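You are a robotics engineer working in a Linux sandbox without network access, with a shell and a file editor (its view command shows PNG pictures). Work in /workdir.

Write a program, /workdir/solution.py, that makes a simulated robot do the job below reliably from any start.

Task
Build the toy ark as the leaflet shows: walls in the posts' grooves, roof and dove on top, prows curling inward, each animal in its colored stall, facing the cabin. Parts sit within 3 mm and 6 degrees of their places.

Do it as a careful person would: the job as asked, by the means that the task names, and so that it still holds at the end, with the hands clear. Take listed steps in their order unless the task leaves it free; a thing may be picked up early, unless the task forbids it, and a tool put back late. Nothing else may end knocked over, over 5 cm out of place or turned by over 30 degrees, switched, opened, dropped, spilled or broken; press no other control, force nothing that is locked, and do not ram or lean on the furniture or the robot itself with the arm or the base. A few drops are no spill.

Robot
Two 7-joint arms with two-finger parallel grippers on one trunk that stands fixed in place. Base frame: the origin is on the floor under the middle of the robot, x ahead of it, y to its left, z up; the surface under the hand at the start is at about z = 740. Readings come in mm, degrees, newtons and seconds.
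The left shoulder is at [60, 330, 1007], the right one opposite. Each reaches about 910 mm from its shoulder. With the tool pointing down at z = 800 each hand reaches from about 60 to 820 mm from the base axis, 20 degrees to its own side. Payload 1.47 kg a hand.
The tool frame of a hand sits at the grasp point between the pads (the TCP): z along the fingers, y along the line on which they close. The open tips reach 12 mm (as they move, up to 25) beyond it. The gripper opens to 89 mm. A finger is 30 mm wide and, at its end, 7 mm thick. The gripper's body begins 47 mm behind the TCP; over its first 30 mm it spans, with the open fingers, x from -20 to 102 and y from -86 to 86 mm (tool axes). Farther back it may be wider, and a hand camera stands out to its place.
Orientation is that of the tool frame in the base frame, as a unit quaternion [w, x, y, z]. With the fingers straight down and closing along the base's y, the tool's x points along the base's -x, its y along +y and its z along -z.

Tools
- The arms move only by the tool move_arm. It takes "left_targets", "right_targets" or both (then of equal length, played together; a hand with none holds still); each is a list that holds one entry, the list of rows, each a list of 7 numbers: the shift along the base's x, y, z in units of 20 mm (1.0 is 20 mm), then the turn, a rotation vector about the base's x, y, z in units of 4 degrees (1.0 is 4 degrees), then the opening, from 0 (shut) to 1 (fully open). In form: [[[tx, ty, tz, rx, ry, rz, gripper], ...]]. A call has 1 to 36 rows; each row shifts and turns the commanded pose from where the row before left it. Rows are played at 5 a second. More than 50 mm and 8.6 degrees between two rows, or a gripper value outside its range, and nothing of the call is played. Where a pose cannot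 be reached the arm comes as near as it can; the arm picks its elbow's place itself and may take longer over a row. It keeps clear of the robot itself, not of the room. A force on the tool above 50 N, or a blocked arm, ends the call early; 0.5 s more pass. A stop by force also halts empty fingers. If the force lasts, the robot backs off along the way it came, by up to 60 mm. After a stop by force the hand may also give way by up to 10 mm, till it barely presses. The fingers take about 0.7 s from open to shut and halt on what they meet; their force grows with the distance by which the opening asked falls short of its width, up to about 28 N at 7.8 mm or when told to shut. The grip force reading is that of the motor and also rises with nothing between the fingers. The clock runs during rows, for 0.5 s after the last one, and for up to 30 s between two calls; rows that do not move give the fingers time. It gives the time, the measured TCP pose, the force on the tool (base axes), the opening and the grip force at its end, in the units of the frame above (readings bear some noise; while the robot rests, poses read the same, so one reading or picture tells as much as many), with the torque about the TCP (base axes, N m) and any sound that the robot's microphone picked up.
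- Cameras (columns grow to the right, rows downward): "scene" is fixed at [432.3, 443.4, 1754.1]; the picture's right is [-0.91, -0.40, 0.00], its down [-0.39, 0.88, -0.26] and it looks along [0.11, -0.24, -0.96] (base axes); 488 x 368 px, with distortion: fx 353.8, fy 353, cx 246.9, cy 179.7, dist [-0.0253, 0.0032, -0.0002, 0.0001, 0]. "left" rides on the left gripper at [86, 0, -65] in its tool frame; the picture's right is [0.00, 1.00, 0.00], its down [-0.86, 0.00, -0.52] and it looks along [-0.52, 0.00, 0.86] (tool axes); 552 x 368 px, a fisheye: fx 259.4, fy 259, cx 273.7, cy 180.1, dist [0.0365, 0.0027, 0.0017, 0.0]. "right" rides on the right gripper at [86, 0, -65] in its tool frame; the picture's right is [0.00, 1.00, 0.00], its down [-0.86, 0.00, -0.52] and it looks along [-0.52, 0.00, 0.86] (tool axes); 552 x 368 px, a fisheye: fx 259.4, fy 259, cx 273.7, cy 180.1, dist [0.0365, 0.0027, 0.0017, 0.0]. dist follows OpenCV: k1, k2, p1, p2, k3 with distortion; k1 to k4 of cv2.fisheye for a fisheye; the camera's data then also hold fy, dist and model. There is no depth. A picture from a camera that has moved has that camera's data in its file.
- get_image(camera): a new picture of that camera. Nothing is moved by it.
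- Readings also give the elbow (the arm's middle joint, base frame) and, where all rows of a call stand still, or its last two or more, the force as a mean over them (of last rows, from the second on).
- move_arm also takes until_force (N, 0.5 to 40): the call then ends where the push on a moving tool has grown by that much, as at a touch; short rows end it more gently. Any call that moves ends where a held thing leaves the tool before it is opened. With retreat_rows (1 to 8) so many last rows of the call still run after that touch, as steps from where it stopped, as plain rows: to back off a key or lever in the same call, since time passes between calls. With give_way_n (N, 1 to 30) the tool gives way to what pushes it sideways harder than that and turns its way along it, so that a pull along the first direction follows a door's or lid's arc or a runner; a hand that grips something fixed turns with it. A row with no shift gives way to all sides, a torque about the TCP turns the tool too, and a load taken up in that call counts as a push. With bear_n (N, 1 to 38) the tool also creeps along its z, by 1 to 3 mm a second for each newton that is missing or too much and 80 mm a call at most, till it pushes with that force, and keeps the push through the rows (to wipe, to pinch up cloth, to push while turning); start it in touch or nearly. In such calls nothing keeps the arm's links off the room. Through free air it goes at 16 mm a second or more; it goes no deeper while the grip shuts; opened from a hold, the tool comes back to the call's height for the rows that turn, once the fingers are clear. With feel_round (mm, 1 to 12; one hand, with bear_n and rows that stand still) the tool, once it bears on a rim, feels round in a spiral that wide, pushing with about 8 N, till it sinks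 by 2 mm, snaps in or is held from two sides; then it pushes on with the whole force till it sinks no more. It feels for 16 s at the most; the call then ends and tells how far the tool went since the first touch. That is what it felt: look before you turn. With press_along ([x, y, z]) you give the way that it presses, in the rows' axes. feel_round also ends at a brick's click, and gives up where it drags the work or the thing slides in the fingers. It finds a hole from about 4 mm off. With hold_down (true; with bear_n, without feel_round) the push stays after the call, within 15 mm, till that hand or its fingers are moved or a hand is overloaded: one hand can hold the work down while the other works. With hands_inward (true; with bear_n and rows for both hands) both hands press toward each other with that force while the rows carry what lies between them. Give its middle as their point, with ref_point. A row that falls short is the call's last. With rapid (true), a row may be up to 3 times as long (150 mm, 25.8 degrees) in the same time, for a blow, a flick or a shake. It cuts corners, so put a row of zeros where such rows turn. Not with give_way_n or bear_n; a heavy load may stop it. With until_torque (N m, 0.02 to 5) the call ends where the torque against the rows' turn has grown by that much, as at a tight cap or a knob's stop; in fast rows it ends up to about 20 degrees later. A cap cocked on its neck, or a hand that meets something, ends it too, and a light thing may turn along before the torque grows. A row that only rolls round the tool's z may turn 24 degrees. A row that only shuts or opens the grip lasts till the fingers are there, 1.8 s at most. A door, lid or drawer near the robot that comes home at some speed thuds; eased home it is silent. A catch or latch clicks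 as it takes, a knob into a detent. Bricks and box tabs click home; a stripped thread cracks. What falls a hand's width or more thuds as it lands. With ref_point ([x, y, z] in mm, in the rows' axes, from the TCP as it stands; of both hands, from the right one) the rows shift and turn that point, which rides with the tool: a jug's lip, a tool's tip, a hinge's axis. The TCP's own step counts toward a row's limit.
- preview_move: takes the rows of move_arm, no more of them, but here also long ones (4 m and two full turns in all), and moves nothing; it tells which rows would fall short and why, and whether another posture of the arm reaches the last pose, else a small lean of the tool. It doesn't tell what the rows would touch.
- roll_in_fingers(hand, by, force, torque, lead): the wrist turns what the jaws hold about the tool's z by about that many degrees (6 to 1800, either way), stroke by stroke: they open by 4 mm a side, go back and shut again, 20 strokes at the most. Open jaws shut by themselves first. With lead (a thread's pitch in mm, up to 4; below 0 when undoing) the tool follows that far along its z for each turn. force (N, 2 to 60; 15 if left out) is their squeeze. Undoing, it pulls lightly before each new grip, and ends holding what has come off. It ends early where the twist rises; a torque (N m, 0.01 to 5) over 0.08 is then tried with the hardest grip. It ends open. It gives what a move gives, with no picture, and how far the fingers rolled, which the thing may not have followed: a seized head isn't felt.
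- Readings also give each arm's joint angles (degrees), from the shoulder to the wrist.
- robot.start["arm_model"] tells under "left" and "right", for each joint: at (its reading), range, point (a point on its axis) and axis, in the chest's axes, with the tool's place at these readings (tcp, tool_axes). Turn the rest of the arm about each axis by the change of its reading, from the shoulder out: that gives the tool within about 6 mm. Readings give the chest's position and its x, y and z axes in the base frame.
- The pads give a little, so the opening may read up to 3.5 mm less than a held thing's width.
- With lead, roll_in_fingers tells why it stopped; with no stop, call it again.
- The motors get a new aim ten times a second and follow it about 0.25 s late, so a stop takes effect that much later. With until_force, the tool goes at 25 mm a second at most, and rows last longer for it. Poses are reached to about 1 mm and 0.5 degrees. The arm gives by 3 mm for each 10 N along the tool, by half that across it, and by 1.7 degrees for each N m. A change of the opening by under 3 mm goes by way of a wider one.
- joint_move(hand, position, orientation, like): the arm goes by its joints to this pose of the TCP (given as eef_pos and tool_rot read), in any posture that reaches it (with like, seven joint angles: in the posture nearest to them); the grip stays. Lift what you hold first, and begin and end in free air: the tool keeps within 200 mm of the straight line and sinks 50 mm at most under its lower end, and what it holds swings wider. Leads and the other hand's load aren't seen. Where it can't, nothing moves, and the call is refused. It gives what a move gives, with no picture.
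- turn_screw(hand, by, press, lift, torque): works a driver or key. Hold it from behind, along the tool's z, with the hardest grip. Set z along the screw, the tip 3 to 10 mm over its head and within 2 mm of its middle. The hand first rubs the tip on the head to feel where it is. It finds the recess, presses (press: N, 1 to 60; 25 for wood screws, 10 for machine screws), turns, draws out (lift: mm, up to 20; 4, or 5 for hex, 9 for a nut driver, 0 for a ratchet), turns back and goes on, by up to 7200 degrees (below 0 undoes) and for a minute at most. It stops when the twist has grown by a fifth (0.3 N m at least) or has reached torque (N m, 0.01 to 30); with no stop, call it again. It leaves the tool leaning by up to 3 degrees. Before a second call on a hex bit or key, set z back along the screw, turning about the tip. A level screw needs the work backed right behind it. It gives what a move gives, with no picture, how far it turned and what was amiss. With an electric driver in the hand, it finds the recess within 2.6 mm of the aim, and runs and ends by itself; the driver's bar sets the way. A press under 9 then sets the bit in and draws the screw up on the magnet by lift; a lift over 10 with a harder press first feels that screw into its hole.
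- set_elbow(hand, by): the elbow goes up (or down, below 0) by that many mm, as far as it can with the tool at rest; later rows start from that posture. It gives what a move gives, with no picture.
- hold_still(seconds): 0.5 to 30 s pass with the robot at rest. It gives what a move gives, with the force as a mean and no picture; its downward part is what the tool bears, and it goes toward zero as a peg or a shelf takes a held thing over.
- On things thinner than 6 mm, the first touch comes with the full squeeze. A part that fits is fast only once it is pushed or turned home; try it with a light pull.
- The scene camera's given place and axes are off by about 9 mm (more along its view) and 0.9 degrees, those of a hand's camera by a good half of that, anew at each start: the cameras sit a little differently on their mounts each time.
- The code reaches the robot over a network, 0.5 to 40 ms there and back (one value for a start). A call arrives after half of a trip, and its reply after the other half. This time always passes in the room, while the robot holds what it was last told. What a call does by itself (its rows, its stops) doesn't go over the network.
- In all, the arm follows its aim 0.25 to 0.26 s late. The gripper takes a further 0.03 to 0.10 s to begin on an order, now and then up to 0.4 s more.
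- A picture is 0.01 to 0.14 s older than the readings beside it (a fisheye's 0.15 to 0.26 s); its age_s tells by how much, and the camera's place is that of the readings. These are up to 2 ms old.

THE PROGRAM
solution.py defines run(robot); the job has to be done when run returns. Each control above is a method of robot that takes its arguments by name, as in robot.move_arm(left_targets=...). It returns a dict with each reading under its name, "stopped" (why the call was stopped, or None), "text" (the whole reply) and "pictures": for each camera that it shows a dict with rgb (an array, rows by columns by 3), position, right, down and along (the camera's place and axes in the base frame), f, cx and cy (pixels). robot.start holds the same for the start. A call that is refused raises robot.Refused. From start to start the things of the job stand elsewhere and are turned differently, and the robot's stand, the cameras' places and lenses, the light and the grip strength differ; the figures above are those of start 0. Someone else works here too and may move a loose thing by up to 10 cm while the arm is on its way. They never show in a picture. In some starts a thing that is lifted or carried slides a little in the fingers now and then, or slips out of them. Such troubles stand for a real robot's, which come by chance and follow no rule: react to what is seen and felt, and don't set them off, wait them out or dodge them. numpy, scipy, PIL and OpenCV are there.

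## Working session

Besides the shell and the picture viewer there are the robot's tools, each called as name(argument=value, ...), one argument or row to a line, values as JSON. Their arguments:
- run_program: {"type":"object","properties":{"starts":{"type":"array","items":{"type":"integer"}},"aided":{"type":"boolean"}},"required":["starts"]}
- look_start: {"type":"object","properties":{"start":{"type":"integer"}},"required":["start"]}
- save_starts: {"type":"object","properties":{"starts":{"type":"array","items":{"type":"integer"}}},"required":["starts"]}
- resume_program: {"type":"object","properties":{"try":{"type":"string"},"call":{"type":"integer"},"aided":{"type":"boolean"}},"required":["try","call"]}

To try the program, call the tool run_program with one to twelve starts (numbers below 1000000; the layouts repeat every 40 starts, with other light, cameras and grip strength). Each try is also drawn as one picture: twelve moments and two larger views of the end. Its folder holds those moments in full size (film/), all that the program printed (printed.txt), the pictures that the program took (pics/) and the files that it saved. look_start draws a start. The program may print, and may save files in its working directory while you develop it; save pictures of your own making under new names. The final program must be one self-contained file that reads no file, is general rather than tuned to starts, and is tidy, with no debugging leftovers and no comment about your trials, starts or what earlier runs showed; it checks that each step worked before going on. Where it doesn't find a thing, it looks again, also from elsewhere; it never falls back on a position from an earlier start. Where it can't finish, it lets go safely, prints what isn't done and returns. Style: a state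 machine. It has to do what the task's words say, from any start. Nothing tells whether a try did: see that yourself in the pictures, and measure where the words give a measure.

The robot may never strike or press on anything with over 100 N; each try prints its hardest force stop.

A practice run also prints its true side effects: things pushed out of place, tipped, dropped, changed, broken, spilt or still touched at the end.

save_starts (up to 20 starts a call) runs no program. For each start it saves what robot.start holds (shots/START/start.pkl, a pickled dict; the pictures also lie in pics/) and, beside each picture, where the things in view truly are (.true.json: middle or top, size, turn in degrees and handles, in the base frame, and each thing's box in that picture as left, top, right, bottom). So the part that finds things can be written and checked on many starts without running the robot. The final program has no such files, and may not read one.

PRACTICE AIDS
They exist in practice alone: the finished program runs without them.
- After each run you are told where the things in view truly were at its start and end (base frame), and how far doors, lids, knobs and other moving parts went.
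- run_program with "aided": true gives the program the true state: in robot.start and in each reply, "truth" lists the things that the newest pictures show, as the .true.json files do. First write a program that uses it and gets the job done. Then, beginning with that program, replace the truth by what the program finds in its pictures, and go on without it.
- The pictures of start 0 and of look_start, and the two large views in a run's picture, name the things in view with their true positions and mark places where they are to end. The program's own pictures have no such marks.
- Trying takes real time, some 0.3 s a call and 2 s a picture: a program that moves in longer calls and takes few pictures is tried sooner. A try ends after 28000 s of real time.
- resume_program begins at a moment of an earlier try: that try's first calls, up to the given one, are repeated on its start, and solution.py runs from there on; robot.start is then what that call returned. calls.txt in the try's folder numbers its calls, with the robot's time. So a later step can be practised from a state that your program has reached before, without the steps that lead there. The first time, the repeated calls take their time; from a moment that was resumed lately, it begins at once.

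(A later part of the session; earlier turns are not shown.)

```bash
cd /workdir; cat src/e_arm.py src/f_plan.py
```

```text
# ------------------------------------------------------------------ the arms

LONGEST_STRETCH = 640.0


def down(yaw, lean=0.0, towards=0.0):
    """Fingers down with the camera at yaw + 180 degrees, then leant so that they point towards a heading."""
    return turn(carry(turn(Z, towards), -Y), lean) @ turn(Z, yaw) @ turn(Y, 180)


class Setback(Exception):
    """A step did not go as planned; the text says what was seen or felt."""


class Arm:
    def __init__(self, robot, side):
        self.robot, self.side, self.sign = robot, side, 1 if side == "left" else -1
        model, chest = robot.start["arm_model"][side], np.array(robot.start["chest position"])
        self.home, self.ranges = np.array(model["at"]), np.array(model["range"])
        self.points, self.axes = model["point"] + chest, unit(np.array(model["axis"]))
        self.home_tool = shift(model["tcp"] + chest)
        self.home_tool[:3, :3] = Rotation.from_matrix(np.transpose(model["tool_axes"])).as_matrix()
        self.shoulder = self.points[1]
        self.parking = shift(330, 520 * self.sign, 1080) @ down(180)
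        self.camera, self.barred = Camera(), []
        self.note(robot.start)
        self.aim, self.opening = self.pose, min(self.width, FULL_OPENING)

    def note(self, reply):
        self.pose = shift(reply[self.side + "_eef_pos"])
        self.pose[:3, :3] = Rotation.from_quat(np.roll(reply[self.side + "_tool_rot"], -1)).as_matrix()
        self.width = reply[self.side + "_gripper_width"]
        self.stopped = reply.get("stopped")

    def chain(self, joints):
        """For rows of joint angles: the tool's poses, and each joint's point and axis."""
        poses, points, axes = np.tile(np.eye(4), (len(joints), 1, 1)), [], []
        for point, axis, angles in zip(self.points, self.axes, (joints - self.home).T):
            points.append(poses[:, :3, :3] @ point + poses[:, :3, 3])
            axes.append(poses[:, :3, :3] @ axis)
            poses[:, :3, :3] = poses[:, :3, :3] @ Rotation.from_rotvec(np.outer(angles, axis), True).as_matrix()
            poses[:, :3, 3] = points[-1] - poses[:, :3, :3] @ point
        return poses @ self.home_tool, np.stack(points, 1), np.stack(axes, 1)

    def posture(self, poses, swivel):
        """Elbow-up joint angles for the poses, and whether the arm can take each with ease."""
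        poses = np.array(poses).reshape(-1, 4, 4)
        joints = np.tile([0.0, 20, swivel, 90, 0, 70, 0], (len(poses), 1))
        joints[:, 0] = self.axes[0, 2] * heading((poses[:, :3, 3] - 247 * poses[:, :3, 2] - self.shoulder).T)
        free = [0, 1, 3, 4, 5, 6]
        for step in range(14):
            tools, points, axes = self.chain(joints)
            swing = Rotation.from_matrix(poses[:, :3, :3] @ tools[:, :3, :3].transpose(0, 2, 1)).as_rotvec()
            if not step:
                joints[:, 6] = np.sign((swing * axes[:, 6]).sum(1)) * np.degrees(length(swing))
                continue
            error = np.c_[(poses[:, :3, 3] - tools[:, :3, 3]) / 300, swing]
            rates = np.concatenate([np.cross(axes, tools[:, None, :3, 3] - points) / 300, axes], 2)[:, free]
            damped = rates @ rates.transpose(0, 2, 1) + 3e-4 * np.eye(6)
            change = np.linalg.solve(damped, rates @ error[..., None])[..., 0]
            joints[:, free] += np.degrees(change) / np.maximum(1, np.abs(change).max(1) / 0.4)[:, None]
        joints[:, 6] = (joints[:, 6] + 180) % 360 - 180
        legal = ((joints > self.ranges[:, 0] + 8) & (joints < self.ranges[:, 1] - 8)).all(1)
        legal &= (joints[:, 5] > 10) & (np.abs(joints[:, 4]) < 125) & (length(error) < 0.003)
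        return joints, legal & (length(points[:, 4] - self.shoulder) < LONGEST_STRETCH + 5)

    def spare(self, poses):
        """A quick estimate of the reach, in mm, that is left at each pose."""
        wrist = poses[:, :3, 3] - 247 * poses[:, :3, 2] - self.shoulder
        return LONGEST_STRETCH - np.hypot(dot(wrist, poses[:, :3, 2]), length(np.cross(wrist, poses[:, :3, 2])) - 76)

    def reaches(self, poses):
        """Joint angles for the first pose from which all are reached with ease, the elbow swung if need be."""
        if any(alike(poses[0], pose, 15, 8) for pose in self.barred):
            return None
        for swivel in (0, 30, -30, 60):
            joints, legal = self.posture(poses, swivel)
            if legal.all() and np.ptp(joints, axis=0).max() < 60:
                return joints[0].tolist()
        return None

    def course(self, goal):
        """Poses on the straight line to the goal, turning the way that the joints allow."""
        ends, line = self.posture([self.aim, goal], 0)[0], np.array([self.aim[:3, 3], goal[:3, 3]])
        turning = self.chain(np.linspace(*ends, 9))[0]
        count = 2 + int(max(length(line[1] - line[0]) / 25, sum(map(length, map(twist, turning, turning[1:]))) / 7))
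        poses = self.chain(np.linspace(*ends, count))[0]
        poses[:, :3, 3], poses[0], poses[-1] = np.linspace(*line, count), self.aim, goal
        return poses

    def follows(self, poses):
        """Whether the arm can go through the poses with ease and without a jump of its joints."""
        joints, legal = self.posture(poses, 0)
        return legal.all() and np.abs(np.diff(joints, axis=0)).max() < 40

    def rows(self, goal, step=40.0):
        """Rows that take the commanded pose straight to the goal."""
        way, swing = goal[:3, 3] - self.aim[:3, 3], twist(self.aim, goal)
        count = int(max(1, np.ceil(length(way) / step), np.ceil(length(swing) / 8)))
        return [np.r_[way / 20 / count, swing / 4 / count, self.opening / FULL_OPENING].tolist()] * count

    def play(self, rows, **options):
        self.note(self.robot.move_arm(**{self.side + "_targets": [rows]}, **options))

    def glide(self, goal, step=40.0, touch=None, via=()):
        """Go straight to the goal, or via other poses; with touch, stop at a push of so many newtons and say so."""
        start, rows = self.aim, []
        for pose in (*via, goal):
            rows += self.rows(pose, step)
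            self.aim = pose
        for first in range(0, len(rows), 36):
            self.play(rows[first:first + 36], **({"until_force": touch} if touch else {}))
            if self.stopped:
                way = unit(goal[:3, 3] - start[:3, 3])
                self.aim = shift(way * (way @ (self.pose - goal)[:3, 3])) @ goal
                if not touch:
                    raise Setback(f"the {self.side} arm was {self.stopped}")
                return True
        return False

    def edge(self, goal, touch=6.0):
        """Go to the goal with care, through what ought to be free air."""
        if not alike(self.aim, goal, 1, 1) and self.glide(goal, 5, touch):
            raise Setback(f"the {self.side} arm was {self.stopped}")

    def steer(self, hold, target, gain, step=5.0, touch=2.5):
        """Take a held part to the target's height, making up for a share of its measured error on the way."""
        now, pivot = self.pose @ hold, (self.aim @ hold)[:3, 3]
        way, swing = (target - now)[:3, 3] * [gain, gain, 1], gain * twist(now, target)
        return self.glide(shift(pivot + way) @ turn(swing) @ shift(-pivot) @ self.aim, step, touch)

    def wipe(self, path, push):
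        """Go along a level path, given from where the hand is, while bearing down."""
        steps = np.diff(path, axis=0, prepend=0) / 20
        self.play([[x, y, 0, 0, 0, 0, self.opening / FULL_OPENING] for x, y in steps.tolist()],
                  bear_n=push, press_along=[0, 0, -1])
        self.aim = shift(path[-1], self.pose[2, 3] - 0.3 * push - self.aim[2, 3]) @ self.aim

    def rub(self, radius, push):
        self.wipe(np.vstack([circle(0, 0, radius, 8), (radius, 0), (0, 0)]), push)

    def jump(self, goal, *then):
        """Go to the goal by the joints, in a posture that also suits the poses that follow."""
        joints = self.reaches([goal, *then]) or self.reaches([goal]) or self.posture(goal, 0)[0][0].tolist()
        orientation = np.roll(Rotation.from_matrix(goal[:3, :3]).as_quat(), 1)
        self.note(self.robot.joint_move(hand=self.side, position=goal[:3, 3].tolist(),
                                        orientation=orientation.tolist(), like=joints))
        self.aim = self.pose if self.stopped else goal
        if self.stopped:
            raise Setback(f"the {self.side} arm was {self.stopped}")

    def within_reach(self, pose):
        """The pose, drawn in towards the shoulder if it has to be."""
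        inwards = unit((self.shoulder - pose[:3, 3]) * [1, 1, 0])
        poses = [shift(inwards * distance) @ pose for distance in range(0, 400, 8)]
        return poses[np.argmax(self.spare(np.array(poses)) > -1)]

    def aloft(self, pose, height):
        return self.within_reach(shift(0, 0, max(0, height - pose[2, 3])) @ pose)

    def travel(self, goal, height, *then):
        """Rise to the height, cross over and come down to the goal."""
        if self.aim[2, 3] < height - 5:
            self.glide(self.aloft(self.aim, height))
        hub, above = shift(480, 280 * self.sign, max(height, 1020)), self.aloft(goal, height)
        nearer = shift(90 * unit((hub - above)[:3, 3])) @ above
        for *detour, end in ([above], [nearer], [hub @ down(180), above],
                             [hub @ down(90 * self.sign), hub @ down(180), nearer]):
            try:
                for pose in detour:
                    self.jump(pose)
                self.jump(end, goal, *then)
                break
            except self.robot.Refused:
                if detour:
                    self.glide(shift((hub - self.aim)[:3, 3]) @ self.aim)
        else:
            self.barred.append(goal)
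            raise Setback(f"the {self.side} arm finds no way to {goal[:3, 3].round()}")
        if end is nearer:
            self.glide(above)
        self.edge(goal)

    def skim(self, road, goal):
        """Follow the poses of a road and come down to the goal."""
        self.glide(road[-1], via=road[:-1])
        if not alike(self.pose, self.aim, 8, 5):
            raise Setback(f"the {self.side} arm fell short of its way")
        self.edge(goal)

    def grip(self, opening):
        self.opening = float(np.clip(opening, 0, FULL_OPENING))
        self.play(self.rows(self.aim))

    def rest(self):
        self.note(self.robot.hold_still(seconds=0.5))

    def look(self):
        self.rest()
        picture = self.robot.get_image(camera=self.side)["pictures"][self.side]
        return View(picture, self.pose, self.width, self.camera)

# ------------------------------------------------------------------ plans

LEANS = (0, 12, -12, 24, -24, 36, -36, 45, -45, 54, -54)
GAP = 4.0
DETOUR = 5.0
CLEARINGS = 4
SLIDE = 70.0
HEADROOM = 18.0
HANDY_DEPTH, HANDY_REACH = 705.0, 762.0


class Grasp(NamedTuple):
    """The tool's pose in a thing's frame, the width between the pads, the opening on the way in, and its flaws."""
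    tool: np.ndarray
    width: float
    opening: int
    cost: float = 0.0
    square: bool = True


class Move(NamedTuple):
    """An arm takes a thing to a place by a grasp or, with a pull, draws it that way with a fingertip."""
    cost: float
    thing: Thing
    arm: Arm
    grasp: Grasp
    place: Place = None
    pull: np.ndarray = None


def pinch(model, pad, square):
    """The grasp that results when pads, 10 mm from their ends at this frame, close on the model."""
    points = carry(inverse(pad), model.cloud)
    beside = np.maximum(np.abs(points[:, 0]) - 15, np.abs(points[:, 2] + 6) - 16)
    between = points[beside < 0]
    if len(between) < 6:
        return None
    low, high = between[:, 1].min(), between[:, 1].max()
    opening = round(high - low + (2 if square else 3.5) * GAP)
    patches = [between[np.abs(between[:, 1] - face) < (0.6 if square else 1.2), ::2] for face in (low, high)]
    centres = np.array([patch.mean(0) for patch in patches])
    lever = length(carry(pad, np.insert(centres.mean(0), 1, 0)) - model.mass_centre)
    cost = length(centres[0] - centres[1]) / 8 + (lever + abs(centres[0, 0])) / 30
    if square:
        cost += (22 / (10 + min(2 * abs(np.linalg.det(np.cov(patch.T, bias=True))) ** 0.25 for patch in patches))) ** 5
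    else:
        slope = np.ptp(points[beside < 3, 1]) - (high - low)
        cost += 2 + slope + (10 / (4 + min(length(np.ptp(patch, axis=0)) for patch in patches))) ** 2
    tool = pad @ shift(0, (low + high) / 2, 10 - fingertip(high - low))
    if cost > 6 or opening > FULL_OPENING or \
            hand_solid(opening).distance(carry(inverse(tool), model.cloud), 3).min() < 2.5:
        return None
    return Grasp(tool, high - low, opening, cost, square)


@lru_cache(None)
def grasps(name, up, square):
    """Ways to pinch a part that rests with this direction up: square on its flat sides, or any other way."""
    model, found = MODELS[name], []
    axis = min((Y, X, Z), key=lambda direction: abs(direction @ up) // 0.4)
    up = unit(up - axis * (axis @ up))
    level = shift(model.mass_centre)
    level[:3, :3] = np.c_[np.cross(axis, up), axis, up]
    for skew, lean in itertools.product(range(0, 180, 30), LEANS):
        frame = level @ turn(Z, skew)
        if square != (np.abs(frame[0 if name == "post" else 1:2, 1]).max() > 0.99):
            continue
        points, tried = carry(inverse(frame), model.cloud), []
        corner = np.abs(turn(Y, lean)[2, :3]) @ (15, 0, 10)
        for along in np.ptp(points[:, 0]) * np.array([0, 0.15, -0.15, 0.3, -0.3]):
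            top = points[np.abs(points[:, 0] - along) < 15, 2].max()
            tried += [pinch(model, frame @ shift(along, 0, lowest + corner) @ turn(Y, lean) @ down(0), square)
                      for lowest in np.unique(np.maximum(top - np.array([13, 20, 28, 38]), points[:, 2].min() + 2))]
        tried = sorted(filter(None, tried), key=lambda grasp: grasp.cost)[:10 if square else 4]
        found += [grasp._replace(tool=grasp.tool @ turn(Z, flip)) for grasp in tried for flip in (0, 180)]
    return found


@lru_cache(None)
def repertoire(name, ups, kinds):
    """The grasps of these kinds for all the directions up, with their tool poses and the corners of their hands."""
    choices = [grasp for up in ups for square in kinds for grasp in grasps(name, up, square)]
    hands = [carry(grasp.tool, hand_solid(grasp.opening).corners) for grasp in choices]
    return choices, np.array([grasp.tool for grasp in choices]), np.array(hands, "f4")


class Planner:
    """Chooses moves for the scene as it stands."""

    def __init__(self, scene, arms):
        self.scene, self.arms, self.rated = scene, arms, {}

    def cloud(self, thing, middle):
        """Points of all other things near the middle."""
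        points = np.vstack([carry(other.pose, other.model.cloud) for other in self.scene.known(thing)])
        return points[length((points - middle)[:, :2]) < 220]

    def clearance(self, tool, opening, cloud):
        hand = hand_solid(opening)
        lowest = carry(tool, hand.corners)[:, 2].min()
        points = carry(inverse(tool), cloud[cloud[:, 2] > lowest - 8])
        return min(hand.distance(points, 8).min(initial=8), lowest - self.scene.table + 1)

    def fits(self, arm, thing, place, grasp, room=1.5):
        tool = place.pose @ grasp.tool
        return (self.clearance(tool, grasp.opening, self.cloud(thing, tool[:3, 3])) > room and
                arm.reaches([shift(0, 0, place.rise) @ tool, tool]))

    def low_road(self, arm, part, goal, *then):
        """Poses that carry a held part to the goal just above what is in its way; none if the arm cannot do that."""
        poses = arm.course(goal)
        for pose in poses:
            cloud = self.cloud(part, pose[:3, 3])
            while self.clearance(shift(8 * Z - HEADROOM * Z) @ pose, round(arm.width), cloud) < 8 or (
                    part.model.distance(carry(inverse(pose @ part.offset), cloud), HEADROOM) < HEADROOM).any():
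                pose[2, 3] += 8
        apart = np.abs(np.subtract.outer(range(len(poses)), range(len(poses))))
        poses[:, 2, 3] = (poses[:, 2, 3] - 15 * (apart - 2).clip(0)).max(1)
        return list(poses) if arm.follows([arm.aim, *poses, goal, *then]) else []

    def rate(self, part, place, choices, tools, hands):
        """What it costs each arm (rows) to hold the part at the place by each grasp (columns)."""
        pose, key = place.pose, (place.pose.tobytes(), id(choices))
        if key in self.rated:
            return self.rated[key]
        tools = pose @ tools
        lean = np.degrees(np.arccos(-tools[:, 2, 2].clip(-1, 1)))
        spare = np.array([np.minimum(arm.spare(tools), arm.spare(shift(place.rise * Z) @ tools)) for arm in self.arms])
        usable = (spare > 0) & (lean < max(LEANS) + 3) & (np.abs(tools[:, 2, 1]) < 0.45)
        room = (hands @ pose[2, :3].astype("f4")).min(1) + pose[2, 3] - self.scene.table + 1
        if place.anchor or not place.cost:
            cloud = self.cloud(part, pose[:3, 3])
            for index in np.flatnonzero(usable.any(0) & (room > 1.5)):
                room[index] = self.clearance(tools[index], choices[index].opening, cloud)
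        costs = (lean / 30) ** 2 + (np.maximum(30 - spare, 0) / 30) ** 2 + (np.maximum(8 - room, 0) / 4) ** 2
        return self.rated.setdefault(key, np.where(usable & (room > 1.5), costs, np.inf).astype("f4"))

    def stops(self, part, reserved=(), lying=False):
        """Places where the part can wait: free slots, and roomy spots on the table."""
        scene, model = self.scene, part.model
        stops = [Place(inverse(stand.pose) @ pose, stand, SLOT_DEPTH, 1.0)
                 for stand, pose in scene.slots(part.name, lying) if not scene.clashes(Thing(part.name, pose), part)]
        rests = [] if part.name in WALLS else model.rests[:1]
        if lying:
            rests = [rest for rest in model.rests if rest[2, 2] > 0.9 or abs(rest[2, 1]) > 0.9 or
                     part.name in ("post", "roof", *WALLS)]
        for rest in rests:
            radius, wobble = length(carry(rest, model.corners)[:, :2]).max() + 10, (11 / model.tipping(rest)) ** 2
            stops += [Place(flat(*spot, scene.table, yaw) @ rest, cost=wobble + (max(45 - room, 0) / 25) ** 2)
                      for spot, room in scene.free_spots(part, radius, reserved)[:6 if lying else 16]
                      for yaw in range(0, 360, 30)]
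        return stops

    def route(self, part, seats, stops, kinds=(True,)):
        """The first move on the cheapest way, by any of the stops, to one of the seats; with no seats, to a stop."""
        places = [Place(part.pose), *seats, *stops]
        ups = sorted({tuple(place.pose[2, :3].round(1) + 0.0) for place in places})
        choices, tools, hands = repertoire(part.name, tuple(ups), kinds)
        if not choices:
            return None
        costs = np.array([self.rate(part, place, choices, tools, hands) for place in places])
        flaws, rough = np.array([(grasp.cost, not grasp.square) for grasp in choices], "f4").T
        tolls = np.array([flaws + place.cost + DETOUR * (bool(place.cost) + rough * bool(place.anchor))
                          for place in places], "f4")[:, None]
        goals = np.array([bool(place.cost) != bool(seats) for place in places]) & (np.arange(len(places)) > 0)
        for _ in range(80):
            left = np.where(goals, 0, np.inf).astype("f4")
            for _ in range(4 if stops else 1):
                onward = costs + tolls + left[:, None, None]
                left = np.minimum(left, (costs + onward.min(0)).min((1, 2)))
            if np.isinf(left[0]):
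                return None
            here, holds, totals = 0, [], costs + onward.min(0)
            while not goals[here]:
                way = np.unravel_index(totals[here].argmin(), totals[here].shape)
                holds += [(here, *way), (here := onward[:, way[0], way[1]].argmin(), *way)]
            failed = next((hold for hold in holds
                           if not self.fits(self.arms[hold[1]], part, places[hold[0]], choices[hold[2]])), None)
            if failed is None:
                place, arm, grasp = holds[1]
                return Move(left[0], part, self.arms[arm], choices[grasp], places[place])
            place, arm, grasp = failed
            nearby = length(tools[:, :3, 3] - tools[grasp, :3, 3]) < 8
            costs[place, arm, nearby & (dot(tools[:, :3, 0], tools[grasp, :3, 0]) > 0.999)] = np.inf
        return None

    def relay(self, part, seats, reserved=()):
        """A move by way of a stop, with a square grasp if that will do; a fallen part may be turned over by stages."""
        return (self.route(part, seats, self.stops(part, reserved)) or
                self.route(part, seats, self.stops(part, reserved, part.pose[2, 2] < 0.9), (True, False)))

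    def bring(self, parts, seats):
        """The best move that takes one of the parts to one of the seats, or on its way there."""
        move = cheapest(self.route(part, seats, []) for part in parts)
        if move and move.cost < 2 * DETOUR:
            return move
        return cheapest([move, *(self.relay(part, seats) for part in parts)])

    def clear(self, things, reserved=()):
        """A move that sets one of the things aside."""
        moves = (self.relay(thing, [], reserved) for thing in things if thing.moves < CLEARINGS)
        return next(filter(None, moves), None)

    def nearest_arm(self, point):
        return min(self.arms, key=lambda arm: length(arm.shoulder - point))

    def draw(self, thing, hooks, pull, goal):
        """Pull a thing by one of the hooks; if loose parts are in its way to the goal, set one aside first."""
        scene, arm, moves = self.scene, self.nearest_arm((thing.pose @ hooks[0].tool)[:3, 3]), []
        for hook in hooks:
            tools = [shift(step) @ thing.pose @ hook.tool for step in (0 * Z, pull, HOVER * Z)]
            if arm.reaches(tools):
                cloud = self.cloud(thing, tools[0][:3, 3])
                room = min(self.clearance(tool, hook.opening, cloud) for tool in tools[:2])
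                moves.append(Move(hook.cost + (DETOUR if room < 2 else 0), thing, arm, hook, pull=pull))
        move = cheapest(moves)
        if move:
            swept = [Thing(thing.name, pose) for pose in (shift(pull / 2) @ thing.pose, goal)]
            near = [part for part in scene.loose(thing) if min(separation(part, other) for other in swept) < 8]
            if move.cost >= DETOUR:
                near += scene.neighbours(thing, (thing.pose @ move.grasp.tool)[:3, 3])[:1]
            reserved = np.vstack([carry(other.pose, other.model.cloud) for other in swept])
            return self.clear(near, reserved) or (move if move.cost < DETOUR else None)
        return None

    def draw_hull(self, margin=0):
        """If some seats are hard to reach, draw the hull's farther end in with a fingertip in an outer stall."""
        hull, rack = self.scene.hull, self.scene.rack
        shoulder = self.nearest_arm((hull if rack.pose is None else rack).middle).shoulder
        facing = turn(Z, 0 if hull.pose[0, 1] > 0 else 180)
        axis = (hull.pose @ facing)[:3, 0]
        end, slant = np.copysign(STALLS["lion"][0], axis[0]), abs(axis[0]) * STALLS["lion"][0]
        cabin = carry(hull.pose, [(55, 0, 0), (-55, 0, 0), (0, 43, 0), (0, -43, 0)])
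        excess = max(hull.pose[0, 3] + slant - HANDY_DEPTH, length((cabin - shoulder)[:, :2]).max() - HANDY_REACH)
        if excess < -margin:
            return None
        way = np.clip(max(excess + slant, 1.7 * slant), 15, 40)
        stall = facing @ shift(end, -STALL_ROW, DECK - STALL_DEPTH + 2)
        hooks = [Grasp(stall @ down(0, lean, 90) @ shift(0, -21, 1 - fingertip(35)) @ turn(Z, flip), 0, 35, lean / 15)
                 for lean in (14, 24, 34) for flip in (0, 180)]
        goal = shift(-0.4 * way * X) @ hull.pose @ turn(Z, np.copysign(way / 4.3, end))
        return self.draw(hull, hooks, -(way + 4) * X, goal)

    def draw_roof(self, roof):
        """Hook the shut fingers behind the nearer end of the ridge, to turn it and draw it in."""
        along, across = (self.nearest_arm(roof.middle).shoulder - roof.middle) @ roof.pose[:3, :2]
        facing = flat(0, 0, 0, 0 if across < 0 else 180)
        spots = (40, 22, 15), (40, 22, 30), (40, 22, 42), (56, 22, 44), (56, 28, 55), (56, 34, 63)
        hooks = [Grasp(facing @ shift(-end * np.sign(along * across), behind, 38) @ down(-90, lean, 90) @
                       shift(15.5, 0, -fingertip(0)), 0, 0, lean / 15) for end, behind, lean in spots]
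        pull = -55 * (roof.pose @ facing)[:3, 1]
        return self.draw(roof, hooks, pull, shift(pull / 2) @ roof.pose)

    def draw_part(self, part):
        """Bear down on a fallen part with the shut fingers, and slide it into the open."""
        scene, model, middle = self.scene, part.model, carry(part.pose, part.model.mass_centre)
        points, cloud = carry(part.pose, model.cloud), self.cloud(part, middle)
        tops = carry(part.pose, model.skin[model.skin[:, 1] @ part.pose[2, :3] > 0.7, 0])
        tips = np.c_[oblong(0, 0, 31, 15), [fingertip(0)] * 4]
        arm, cells, room = self.nearest_arm(middle), Layer.cells(), scene.room(part).clip(0, 90)
        ends = np.flatnonzero((abs(length(cells - middle[:2]) - SLIDE) < 1.5) & (room > 30))
        for end in ends[np.argsort(cells[ends, 0] / 4 - room[ends])][::2]:
            pull, hooks = np.r_[cells[end] - middle[:2], 0], []
            gaps = [scene.gap(points + share * pull, part) for share in np.linspace(0, 1, 9)]
            if min(gaps) < min(gaps[0], 1) - 1.5:
                continue
            for lead, lean, yaw, towards in itertools.product((5, 14, 24), (0, 20, 35, 50), range(0, 360, 45), (
                    heading(-pull), heading(middle - arm.shoulder))):
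                tool, spot = down(yaw + towards, lean, towards), middle + lead * unit(pull)
                corners = carry(tool, tips)
                lowest = corners[corners[:, 2] < corners[:, 2].min() + 1].mean(0)
                tool[:3, 3] = tops[length((tops - spot)[:, :2]).argmin()] - lowest
                if arm.spare(np.array([tool, shift(HOVER * Z) @ tool])).min() > 5 and \
                        self.clearance(shift(6 * Z) @ tool, 0, points) > 1:
                    hooks.append(Grasp(inverse(part.pose) @ tool, 0, 0, lean / 20 + lead / 15, False))
            hooks = (hook for hook in sorted(hooks, key=lambda hook: hook.cost) if all(
                self.clearance(shift(share * pull) @ part.pose @ hook.tool, 0, cloud) > 2.5 for share in (0, 0.5, 1)))
            hooks = list(itertools.islice(hooks, 8))
            if hooks and (move := self.draw(part, hooks, pull, shift(pull) @ part.pose)):
                return move
        return None

    def slide(self, parts):
        """A move that slides one of the parts, if it has fallen on the table."""
        fallen = [part for part in parts if part.pose[2, 2] < 0.9 and not self.scene.aboard(part)]
        return next(filter(None, (self.draw_part(part) for part in fallen if part.slides < CLEARINGS)), None)

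    def make_room(self, parts):
        """A move that takes one of the neighbours of the parts well away from them."""
        for part in parts:
            move = self.clear(self.scene.neighbours(part, part.middle), np.c_[circle(*part.middle[:2], 80), [0] * 12])
            if move:
                return move
        return None

    def next_move(self, job):
        """What to do next for the job: make the hull and the parts easy to reach, then bring a part to its seat."""
        scene, hull = self.scene, self.scene.hull
        parts = [part for part in scene.loose() if part.name == job.name]
        aboard = [part for part in scene.loose() if scene.aboard(part)]
        behind = [part for part in scene.loose() if part.name not in (*WALLS, "roof") and
                  part.middle[0] > hull.middle[0] and abs(part.middle[1] - hull.middle[1]) < 260]
        begun, upright = any(part.job for part in scene.parts), any(part.pose[2, 2] > 0.9 for part in parts)
        tucked = [part for part in scene.loose() if separation(part, hull) < 2]
        move = (self.clear(aboard) or self.make_room(aboard) or self.slide(tucked) or
                (None if begun else self.draw_hull()) or self.clear(behind) or self.bring(parts, scene.seats(job)))
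        if not move and upright:
            move = self.draw_roof(*parts) if job.name == "roof" else self.draw_hull(20 if job.name in WALLS else 0)
        return move or self.slide(parts) or self.make_room(parts)


def cheapest(moves):
    return min(filter(None, moves), key=lambda move: move.cost, default=None)
```

```bash
cd /workdir; cat src/d_scene.py src/b_models.py
```

```text
# ------------------------------------------------------------------ what stands where

STOCK = {"post": 4, "door wall": 1, "window wall": 1, "end wall": 2, "elephant": 2, "giraffe": 2, "lion": 2,
         "sheep": 2, "prow": 2, "roof": 1, "dove": 1}
WALLS = ("door wall", "window wall", "end wall")
CONVINCING = 1.0
HOVER = 65.0


class Job(NamedTuple):
    """A part's seat on the hull (the dove's: on the roof), how deep it goes in, and what must be there before."""
    name: str
    x: float
    y: float
    yaw: float
    rim: float
    depth: float
    needs: tuple = ()


JOBS = [*(Job("post", x, y, yaw, DECK, POST_DEPTH) for x, y, yaw in POST_SOCKETS),
        *(Job(name, x, y, yaw, DECK + CABIN, CABIN, ("post",)) for name, x, y, yaw in (
            ("window wall", 0, 36, 0), ("door wall", 0, -36, 0), ("end wall", 55, 0, 90), ("end wall", -55, 0, 90))),
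        *(Job(name, x, y, 180 if x > 0 else 0, DECK, STALL_DEPTH)
          for name, (x, _) in STALLS.items() for y in (STALL_ROW, -STALL_ROW)),
        Job("prow", PROW_END, 0, 0, DECK, PROW_DEPTH), Job("prow", -PROW_END, 0, 180, DECK, PROW_DEPTH),
        Job("roof", 0, 0, 0, DECK + CABIN, PLUG_DEPTH, ("post", *WALLS)),
        Job("dove", 0, 0, 0, RIDGE, PEG_DEPTH, ("roof",))]


class Place(NamedTuple):
    """A pose for a part, in the frame of the thing that takes it this deep (None: on the table)."""
    offset: np.ndarray
    anchor: Thing = None
    depth: float = 0.0
    cost: float = 0.0

    @property
    def pose(self):
        return self.anchor.pose @ self.offset if self.anchor else self.offset

    @property
    def rise(self):
        return max(HOVER, self.depth + 20)

    def holds(self, part, millimetres=3.0, degrees=6.0):
        return (length(carry(self.pose, part.model.middle) - part.middle) < millimetres and
                length(twist(self.pose, part.pose)) < degrees)


def separation(first, second):
    """The least distance between two things, seen from above."""
    first, second = (carry(thing.pose, thing.model.cloud)[:, :2] for thing in (first, second))
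    return cKDTree(second).query(first)[0].min()


class Scene:
    def __init__(self):
        self.hull, self.leaflet, self.rack, self.holder = map(Thing, ("hull", "leaflet", "full rack", "holder"))
        self.parts = [Thing(name) for name, count in STOCK.items() for _ in range(count)]
        self.things = [self.hull, self.leaflet, self.rack, self.holder] + self.parts
        self.table, self.highest, self.suspect = 740.0, 840.0, None
        self.tabletop, self.bare = np.ones(Layer.SHAPE, bool), np.zeros(Layer.SHAPE)

    def known(self, *but):
        return [thing for thing in self.things if thing.pose is not None and thing not in but]

    def missing(self, things=None):
        return [thing for thing in things or self.things if thing.offset is None]

    def loose(self, *but):
        return [part for part in self.known(*but) if part in self.parts and part.anchor is None]

    def top(self):
        """The height above which nothing on the table is in the way."""
        standing = [thing for thing in self.known(self.leaflet) if not isinstance(thing.anchor, Arm)]
        self.highest = max([self.highest] + [carry(thing.pose, thing.model.corners)[:, 2].max() for thing in standing])
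        return self.highest

    def open_jobs(self):
        return [job for job in JOBS if not any(part.job is job for part in self.parts)]

    def ready_jobs(self):
        waiting = {job.name for job in self.open_jobs()}
        return [job for job in self.open_jobs() if not waiting & set(job.needs)]

    def settle(self):
        """Count each part that sits in a seat of its kind, and no other, as doing that job."""
        for part in self.parts:
            if part.pose is not None and not isinstance(part.anchor, Arm):
                part.job, seats = None, [(job, seat) for job in self.open_jobs() + [part.job] if job and
                                         job.name == part.name for seat in self.seats(job)]
                part.job, seat = next((pair for pair in seats if pair[1].holds(part)), (None, None))
                part.attach(seat and seat.anchor)

    def seats(self, job):
        """The job's place; for a part that is the same from both sides, also turned round."""
        anchor = next(part for part in self.parts if part.name == "roof") if job.name == "dove" else self.hull
        if anchor.pose is None:
            return []
        back = 180 if job.name == "dove" and anchor.pose[:3, 0] @ self.hull.pose[:3, 0] < 0 else 0
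        return [Place(flat(job.x, job.y, job.rim - job.depth, job.yaw + back + yaw), anchor, job.depth)
                for yaw in ((0, 180) if job.name in (*WALLS, "roof") else (0,))]

    def neighbours(self, thing, point):
        """The other parts about a point that could make way, the nearest first."""
        if thing in self.parts and self.aboard(thing):
            near = [part for part in self.known(thing) if part.job and part.name in (*STALLS, *WALLS, "prow")]
        else:
            near = [part for part in self.loose(thing) if part.name not in WALLS]
        near = [(length((part.middle - point)[:2]), part) for part in near]
        return [part for distance, part in sorted(near, key=lambda pair: pair[0]) if distance < 135]

    def over_deck(self, points):
        points = carry(inverse(self.hull.pose), points)
        return (points[:, 2] > DECK - 5) & (self.hull.model.distance(points * (X + Y) + 39 * Z, 12) < 10)

    def aboard(self, part):
        return self.over_deck([part.middle])[0]

    def room(self, part, reserved=()):
        """For each cell of the table, how far it is from everything but the part."""
        taken = np.vstack([*reserved, *(carry(thing.pose, thing.model.cloud) for thing in self.known(part))])
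        return np.minimum(cKDTree(taken[:, :2]).query(Layer.cells())[0], self.bare.ravel() + 15)

    def free_spots(self, part, radius, reserved):
        """Well spread spots of bare table before the hull, with the room to spare around a part of this radius."""
        cells, room = Layer.cells(), self.room(part, reserved) - radius
        usable = (room > 0) & (self.bare.ravel() > radius + 5) & (cells[:, 0] < self.hull.pose[0, 3] - 30)
        usable &= length(cells - part.middle[:2]) > 40
        spots = []
        while usable.any() and len(spots) < 16:
            best = np.argmax(np.where(usable, np.minimum(room, 50) - np.abs(cells[:, 1]) / 15, -np.inf))
            spots.append((cells[best], room[best]))
            usable &= length(cells - cells[best]) > 55
        return spots

    def slots(self, name, on_end=False):
        """Where the rack or the holder can take such a part, also standing on an end if asked."""
        if name in WALLS and self.rack.pose is not None:
            rests = [rest for rest in MODELS[name].rests if rest[2, 2] > 0.9 or on_end and abs(rest[2, 0]) > 0.9]
            return [(self.rack, self.rack.pose @ flat(0, y, SLOT_FLOOR, yaw) @ rest) for y, long in RACK_SLOTS
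                    if (long < 80) == (name == "end wall") for rest in rests for yaw in (0, 180)[:1 + on_end]
                    if np.ptp(carry(rest, MODELS[name].corners)[:, 0]) < long]
        if name in ("prow", "dove") and self.holder.pose is not None:
            return [(self.holder, self.holder.pose @ flat(x, 0, SLOT_FLOOR, yaw)) for x, wide in HOLDER_SLOTS
                    for yaw in (0, 90, 180, 270) if (wide > 12) == (name == "prow")]
        return []

    def clashes(self, trial, *but):
        """Whether the trial would share its room with a known thing."""
        points = carry(trial.pose, 0.8 * trial.model.cloud[::3] + 0.2 * trial.model.middle)
        return any((other.model.distance(carry(inverse(other.pose), points), 1) < -1).mean() > 0.3 or
                   length(other.middle - trial.middle) < 12 for other in self.known(*but)
                   if length(other.middle - trial.middle) < other.model.radius + trial.model.radius)

    def gap(self, points, *but):
        """How far the points stay clear of all known things, up to 5 mm; below zero they cut into one."""
        return min(other.model.distance(carry(inverse(other.pose), points), 5).min() for other in self.known(*but))

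    def borne(self, trial):
        """Whether the trial touches the table or something on it, and cuts into neither."""
        points = carry(trial.pose, trial.model.cloud)
        return abs(min(points[:, 2].min() - self.table, self.gap(points, self.leaflet))) < 3.5

    def judge(self, name, pose, views, others, spread, turning=True):
        """Fit a pose, and those turned from it that look alike, to the edges; gives the best one's merit and thing."""
        model, rated = MODELS[name], []
        close = min(length(view.eye - carry(pose, model.middle)) for view in views) < 220
        for yaw in (0, *(model.turns if turning else ())):
            trial = Thing(name, pose @ flat(*model.middle, yaw) @ shift(-model.middle), spread)
            share, count = refine(trial, views, others, spread, spans=COARSE if close or model.radius > 80 else FINE)
            rated.append((share, count, likeness(trial, views, others)[0], trial))
            if share + rated[0][2] < CONVINCING - 0.45 and not yaw:
                break
        share, _, paint, best = max(rated, key=lambda r: (r[0] - 0.5) * r[1] / rated[0][1] + r[2])
        if name == "post" and share + paint > CONVINCING - 0.45:
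            ends = [np.eye(4)] + [shift(2 * model.middle + foot * Z) @ turn(X, 180)
                                  for foot in (0, POST_DEPTH) if best.pose[2, 2] < 0.9]
            ways = [Thing(name, best.pose @ end @ turn(Z, yaw), spread) for end in ends for yaw in range(0, 360, 90)]
            best = max(ways, key=lambda trial: contrast(trial, views, others) + 2.5 * (trial is ways[0]))
            share, _ = refine(best, views, others, spread)
        return share + paint, best

    def confirm(self, thing, views):
        """Whether the views leave the thing near its pose, which they then improve."""
        others = self.known(thing)
        if likeness(thing, views, others)[1] < min(0.2, (35 / thing.model.radius) ** 2):
            return True
        merit, trial = self.judge(thing.name, thing.pose, views, others, thing.play, False)
        if merit > CONVINCING - 0.3:
            thing.pose = trial.pose
        return merit > CONVINCING - 0.3

    def examine(self, part, views):
        """See whether a part that was seated is still there, and whether it is raised, tipped or turned round."""
        others, pose = self.known(part), part.pose
        near = best_views(views, part.middle, part.model.radius, others, 4)
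        if not near or likeness(part, near, others)[1] < 0.2:
            return
        raised = [pose @ shift(3 * Z) @ turn(tip) for tip in (0 * Y, 9 * Y, -9 * Y, 12 * X, -12 * X)]
        turned = [pose @ turn(Z, 180)] if part.name in STALLS else []
        share, best = best_fit(part.name, [pose, *raised, *turned], near, others, ADRIFT)
        if share < 0.47 or share + likeness(best, near, others)[0] < CONVINCING - 0.3:
            part.lose()
        elif not Place(pose).holds(best) and share > best_fit(part.name, [pose], near, others, SEATED)[0] + 0.08:
            part.pose, part.play = best.pose, ADRIFT

    def notice_gaps(self, view):
        """Give up the poses of nearby things where the view shows bare table instead."""
        for thing in self.loose():
            if length(thing.middle - view.eye) < 330:
                score, share = likeness(thing, [view], self.known(thing))
                if score < -0.25 and share > 0.5:
                    thing.lose()

    def adopt(self, rated, least):
        """Give the best of the rated poses to the things that are missing; says whether any was taken."""
        before = len(self.missing())
        for merit, trial in sorted(rated, key=lambda pair: -pair[0]):
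            wanted = [thing for thing in self.missing() if thing.name == trial.name]
            if merit > least and wanted and not self.clashes(trial):
                wanted[0].pose, wanted[0].play = trial.pose, trial.play
        return len(self.missing()) < before

    def candidates(self, things, views, height, fallen=False, floor=0.0):
        """Rated poses of the missing ones among the things, from blobs of their paint at a height above a floor."""
        names, rated = [thing.name for thing in things if thing.offset is None], []
        layer = Layer(views, self.table + floor + height, self.known(floor and self.hull)) if names else None
        for name in sorted(set(names)):
            model, count = MODELS[name], names.count(name) + 3
            allowed = self.over_deck(layer.points).reshape(Layer.SHAPE) if floor else self.tabletop
            seeds = list(layer.peaks(model.paint, model.radius, allowed)[:count])
            seeds += [thing.last_seen for thing in things if thing.name == name and thing.offset is None
                      and thing.last_seen is not None and not (fallen or floor)]
            if name == "sheep" and not fallen:
                seeds += list(Layer(views, self.table + 6, self.known()).peaks(GREEN, 20, allowed)[:count])
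            for seed in seeds:
                near = best_views(views, seed, model.radius, self.known(), 5)
                rests = [rest for rest in (model.rests[1:] if fallen else model.rests[:1])
                         if carry(rest, model.corners)[:, 2].max() > height - 3 or not fallen]
                found = guesses(model, rests, np.r_[seed[:2], self.table + floor], near) if near and rests else []
                rated += [self.judge(name, pose, near, self.known(), ON_LEVEL)
                          for score, pose in found if score > 0.2 and not self.clashes(Thing(name, pose))]
        return rated

    def search(self, things, views, height, least=CONVINCING):
        """Look for things that stand on the table."""
        while self.adopt(self.candidates(things, views, height), least):
            pass

    def slot_candidates(self, views):
        """Rated poses of the missing parts in the rack and the holder."""
        rated = []
        for name in sorted({part.name for part in self.missing(self.parts)}):
            for _, pose in self.slots(name):
                near = best_views(views, carry(pose, MODELS[name].middle), 20, self.known(), 6)
                if near and not self.clashes(Thing(name, pose)):
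                    merit, trial = self.judge(name, pose, near, self.known(), IN_SLOT, False)
                    rated.append((merit + 0.2, trial))
        return rated

    def tumbled_candidates(self, part, views):
        """Rated poses of a part that may lean or lie on other things, about where it was last seen or suspected."""
        model, known, found = part.model, self.known(), []
        allowed = np.any([length(Layer.cells() - spot[:2]) < radius for spot, radius in (
            (part.last_seen, 180), (self.suspect, 60)) if spot is not None], 0).reshape(Layer.SHAPE)
        for height in (12, 38, DECK + 12, DECK + 45):
            layer = Layer(views, self.table + height, [other for other in known if other in self.parts])
            for seed in layer.peaks(model.paint, model.radius, allowed)[:3]:
                near = best_views(views, seed, model.radius, known, 4)
                if len(near) > 1:
                    found += tumble(model, shift(seed - model.middle), near, (7, 7, 9, 120, 120, 120))
        found = [guess for guess in sorted(found, key=lambda guess: -guess[0])
                 if guess[0] > 0.3 and not self.clashes(Thing(part.name, guess[1]))]
        return [self.judge(part.name, pose, near, known, ADRIFT) for pose in distinct(model, found, 8)
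                if (near := best_views(views, carry(pose, model.middle), model.radius, known, 5))]

    def search_parts(self, views, least=CONVINCING):
        """Look for the missing parts in the slots, standing on the table, lying on it, and lying anyhow."""
        while self.adopt(self.slot_candidates(views), CONVINCING + 0.3):
            pass
        standing = [part for part in self.parts if part.name not in WALLS]
        while self.missing(self.parts):
            rated = self.slot_candidates(views) + self.candidates(standing, views, 28)
            if self.adopt(rated, CONVINCING + 0.25):
                continue
            strays = [part for part in self.missing(self.parts) if part.last_seen is not None]
            for height in (8, 28):
                rated += self.candidates(self.parts, views, height, fallen=True)
                rated += self.candidates(strays, views, height, fallen=True, floor=DECK)
            rated += [(merit - 0.08, trial) for part in strays for merit, trial in self.tumbled_candidates(part, views)
                      if self.borne(trial)]
            if not self.adopt(rated, least):
                rated = [pair for pair in rated if pair[0] > CONVINCING - 0.35 and not self.clashes(pair[1])]
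                self.suspect = max(rated, key=lambda pair: pair[0])[1].middle if rated else None
                break

    def search_fixtures(self, views):
        """With the hull found: the table's extent, the leaflet behind the hull, the rack and the holder."""
        bare = cv2.morphologyEx((Layer(views, self.table, []).evidence(TABLE) > 0.45).astype("u1"),
                                cv2.MORPH_OPEN, np.ones((5, 5)))
        if bare.any():
            left, top, wide, _ = cv2.boundingRect(bare)
            self.tabletop[:] = False
            self.tabletop[max(top - 2, 0):, max(left - 2, 0):left + wide + 2] = True
        if self.leaflet.pose is None:
            model, start = self.leaflet.model, shift(self.hull.pose[:2, 3], self.table)
            steps = itertools.product(range(60, 300, 20), range(-240, 241, 40), (-12, 0, 12))
            poses = moved(start, start[:3, 3], list(steps))
            near = best_views(views, start[:3, 3] + 160 * X, 150, [], 6)
            score, pose = climb(model, poses[support(model, poses, near).argmax()], near, 22, 6, 8)
            if score > 0.3:
                self.leaflet.pose = pose
        self.search([self.rack], views, 45, 0.7)
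        self.search([self.holder], views, 20, 0.7)
        if self.rack.pose is not None:
            self.rack.model = MODELS["rack"]

    def map_table(self, views):
        """For each cell of the table, how far it is to the table's edge or to something unknown."""
        layer = Layer(views, self.table, self.known())
        clutter = layer.average(lambda view, pixels: 1 - view.evidence(pixels, TABLE).clip(0)) > 0.65
        clutter = cv2.morphologyEx(clutter.astype("u1"), cv2.MORPH_OPEN, np.ones((5, 5))) | ~self.tabletop
        self.bare = Layer.STEP * cv2.distanceTransform(np.pad(1 - clutter, 1), cv2.DIST_L2, 5)[1:-1, 1:-1]

# ------------------------------------------------------------------ the toy

TABLE, WOOD, BROWN, CREAM, RED, ORANGE, YELLOW, GREY, WHITE, GREEN, BLUE, BLACK = range(12)

DECK, CABIN, RIDGE = 54.0, 72.0, 50.0
STALL_DEPTH, POST_DEPTH, PROW_DEPTH, PLUG_DEPTH, PEG_DEPTH = 6.5, 14.0, 14.0, 8.0, 14.0
POST_SOCKETS = [(55, 36, 0), (-55, 36, 90), (-55, -36, 180), (55, -36, -90)]
STALLS = {"elephant": (96, GREY), "giraffe": (-96, YELLOW), "lion": (144, ORANGE), "sheep": (-144, WHITE)}
STALL_ROW, PROW_END = 21.0, 182.0
RACK_SLOTS = [(-57, 62), (-19, 100), (19, 62), (57, 100)]
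HOLDER_SLOTS = [(-58, 16), (0, 9.5), (58, 16)]
SLOT_FLOOR, SLOT_DEPTH = 6.0, 14.0


def decal(paint, thickness, outline):
    return Prism(paint, "y", -thickness / 2 - 0.05, thickness / 2 + 0.05, outline)


def hull_model(beam=(72, 71.5, 70.2, 68, 64.6, 58.9, 51, 40.1, 25.8, 7.7), stall=(41.2, 17.2), socket=(21, 15)):
    half = np.c_[[0, 30, 60, 80, 100, 120, 140, 160, 180, 200], beam]
    half = np.vstack([half[:0:-1] * [-1, 1], half])
    outline = np.vstack([half, half[::-1] * [1, -1]])
    floors = [(paint, STALL_DEPTH, oblong(x, y, *stall))
              for x, paint in STALLS.values() for y in (-STALL_ROW, STALL_ROW)]
    floors += [(BROWN, POST_DEPTH, oblong(x, y, socket[0], socket[0])) for x, y, _ in POST_SOCKETS]
    floors += [(BROWN, PROW_DEPTH, oblong(x, 0, socket[1], socket[1])) for x in (-PROW_END, PROW_END)]
    flare = (0, 8, (0.83, 0.68)), (8, 20, (0.9, 0.83)), (20, 38, (0.96, 0.94))
    prisms = [Prism(WOOD, "z", low, high, outline * scale) for low, high, scale in flare]
    prisms += [Prism(WOOD, "z", 38, DECK, outline, [hole for _, _, hole in floors])]
    prisms += [Prism(paint, "z", 38, DECK - depth, hole) for paint, depth, hole in floors]
    model = Model("hull", prisms, 5)
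    model.edges = model.edges[model.edges[:, 0, 2] > DECK - STALL_DEPTH - 0.1]
    upward = model.skin[:, 1, 2] > 0.5
    model.skin, model.skin_paints = model.skin[upward], model.skin_paints[upward]
    return model


def post_model(groove=7.2, depth=5, foot=14):
    g, d = groove / 2, depth - 10
    notched = [(10, 10), (-10, 10), (-10, g), (d, g), (d, -g), (-10, -g), (-10, -10),
               (-g, -10), (-g, d), (g, d), (g, -10), (10, -10)]
    return Model("post", [block(BROWN, (-10, 10), (-10, 10), (0, foot)), Prism(BROWN, "z", foot, 86, notched)], 3,
                 (30, -30))


def wall_model(name, long, paint, pictures):
    prisms = [block(CREAM, (-long / 2, long / 2), (-3, 3), (0, 71))]
    return Model(name, prisms + [decal(paint, 6, outline) for outline in pictures], 4, ())


def animal_model(name, outline, spots=()):
    prisms = [block(GREEN, (-20, 20), (-8, 8), (0, 8)), Prism(STALLS[name][1], "y", -7, 7, outline)]
    return Model(name, prisms + [decal(BROWN, 14, spot) for spot in spots], 2.5)


def roof_model(ridge=138, long=138, eave=(52, 10, 13), shoulder=35, plug=(44, 31), hole=8.5):
    wide, under, over = eave
    section = [(-wide, under), (wide, under), (wide, over), (8, shoulder), (-8, shoulder), (-wide, over)]
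    return Model("roof", [Prism(RED, "x", -long / 2, long / 2, section),
                          Prism(BROWN, "z", shoulder, 50, oblong(0, 0, ridge, 16), [oblong(0, 0, hole, hole)]),
                          block(WOOD, (-plug[0], plug[0]), (-plug[1], plug[1]), (0, under))], 4, ())


def stand_model(name, long, wide, slots, boards=()):
    plate = Prism(WOOD, "z", 0, SLOT_FLOOR + SLOT_DEPTH, oblong(0, 0, long, wide), [oblong(*slot) for slot in slots])
    return Model(name, [plate] + [Prism(CREAM, "z", SLOT_FLOOR, 77, oblong(*board)) for board in boards], 5)


def leaflet_model():
    """The leaning sheet; the bare table before it is part of what it is known by."""
    model = Model("leaflet", [Prism(WHITE, "y", -208, 208, [(0, 0), (4, 0), (142, 268), (138, 268)])], 8)
    sheet = model.skin[(model.skin[:, 1, 0] < 0) & (model.skin[:, 0, 2] < 70)]
    apron = np.array([[(x, y, 0), Z] for x in (-8, -20) for y in range(-200, 201, 20)] +
                     [[(x, y, 0), Z] for x in (2, 10, 18) for y in (-235, -220, 220, 235)])
    model.skin, model.skin_paints = np.vstack([sheet, apron]), np.repeat([WHITE, TABLE], [len(sheet), len(apron)])
    return model


GIRAFFE = [(-17, 8), (-11.5, 8), (-10.2, 27), (0, 27), (2, 8), (7.2, 8), (8, 36), (13, 65), (21, 63.5), (22, 67.5),
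           (14.5, 74), (13.5, 80), (11, 80), (10.3, 74), (7.3, 72), (-1.3, 43), (-14.5, 39), (-17.5, 35)]
LION = [(-19, 8), (-13.4, 8), (-12, 17.5), (1, 17.5), (1.5, 8), (8.4, 8), (9, 20), (14.2, 23), (16, 27), (21, 29),
        (21.3, 33.5), (18.3, 38), (14.2, 43), (5.7, 44.5), (0, 40), (-1.5, 33), (-17.2, 32), (-19.7, 27)]
ELEPHANT = [(-19.7, 8), (-11, 8), (-10.5, 18), (-3, 18), (-2.5, 8), (6.3, 8), (6.5, 28), (12, 30), (14.7, 27),
            (16.7, 14), (20.7, 14.5), (22, 30), (20, 42.5), (13, 48), (-1, 45), (-12, 45.5), (-18, 40), (-20.3, 32)]
SHEEP = [(-14, 8), (-9, 8), (-8.7, 16), (2.7, 16), (3, 8), (8, 8), (8.7, 18), (11.4, 24), (18.5, 24.5), (21.4, 29),
         (17.4, 36.5), (10.4, 38), (7, 35), (-3.6, 36.5), (-13.6, 34.5), (-18.7, 28.5), (-17, 20), (-14, 18)]
DOVE = [(-4, 22), (5, 22), (11, 27), (13, 33), (18, 35), (14, 36.5), (10, 40), (5, 38.5), (3, 35), (-1, 46),
        (-10, 50), (-8, 34.5), (-19.5, 35.5), (-16.5, 27.5)]
PROW = [(-7, 0), (7, 0), (7, 16), (8.3, 28), (13.6, 43.5), (14.4, 58), (9.6, 66.5), (1, 68.7), (-5.6, 64.5),
        (-6, 57), (0, 54.5), (1, 45), (-4.2, 29), (-7, 16)]
DOOR = [(-14, 1), (14, 1), *circle(0, 39, 14)[:7]]

MODELS = {model.name: model for model in (
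    hull_model(), leaflet_model(), post_model(), roof_model(),
    wall_model("door wall", 98, GREEN, [DOOR]),
    wall_model("window wall", 98, BLUE, [circle(-20, 48, 9), circle(20, 48, 9)]),
    wall_model("end wall", 60, BLUE, [circle(0, 48, 9)]),
    animal_model("giraffe", GIRAFFE), animal_model("lion", LION, [circle(7.5, 32.5, 9)]),
    animal_model("elephant", ELEPHANT), animal_model("sheep", SHEEP),
    Model("dove", [Prism(WHITE, "y", -6, 6, DOVE), Prism(BROWN, "z", 0, 22, circle(0, 0, 3.7))], 2.5),
    Model("prow", [Prism(BROWN, "y", -7, 7, PROW)], 2.5),
    stand_model("rack", 125, 143, [(0, y, long, 7.5) for y, long in RACK_SLOTS]),
    stand_model("full rack", 125, 143, [], [(0, y, long - 2, 6) for y, long in RACK_SLOTS]),
    stand_model("holder", 160, 40, [(x, 0, wide, wide) for x, wide in HOLDER_SLOTS]))}


# ------------------------------------------------------------------ the hand

FULL_OPENING = 89.0
NOMINAL_MOUNT = shift(86, 0, -65)
NOMINAL_MOUNT[:3, :3] = np.array([[0, 1, 0], [-0.8558, 0, -0.5174], [-0.5174, 0, 0.8558]]).T


def fingertip(width):
    """How far the fingertips stand beyond the TCP at this opening."""
    return float(np.interp(width, [0, 13, 27, 45, 67, 89], [24.4, 25.1, 25.1, 23.6, 19.6, 12.4]))


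@lru_cache(None)
def hand_solid(width, with_camera=True):
    """Fingers, linkage, body and wrist in the tool frame."""
    pad, tip = width / 2, fingertip(width)
    elbow_y, elbow_z = np.interp(width, [13, 44, 89], [60, 73, 86]), np.interp(width, [13, 44, 89], [-37, -44, -60])
    prisms = [block(BLACK, (-28, 37), (-56, 56), (-100, -45)), block(BLACK, (-46, 46), (-56, 56), (-290, -100))]
    link = np.array([(pad + 3, tip - 40), (pad + 18, tip - 40), (elbow_y, elbow_z),
                     (elbow_y, -85), (12, -85), (12, -47)])
    for side in (-1, 1):
        prisms += [block(BLACK, (-15.5, 15.5), sorted(side * np.array([pad, pad + 7.5])), (tip - 42, tip)),
                   block(BLACK, (-10, 10), sorted(side * np.array([pad + 7.5, pad + 13])), (tip - 42, tip - 9)),
                   Prism(BLACK, "x", -16, 16, link * [side, 1])]
    if with_camera:
        prisms += [block(BLACK, (-61, -28), (-22, 22), (-124, -80)), block(BLACK, (70, 116), (-23, 23), (-102, -53)),
                   block(BLACK, (36, 75), (-14, 14), (-130, -80))]
    return Solid(prisms)
```

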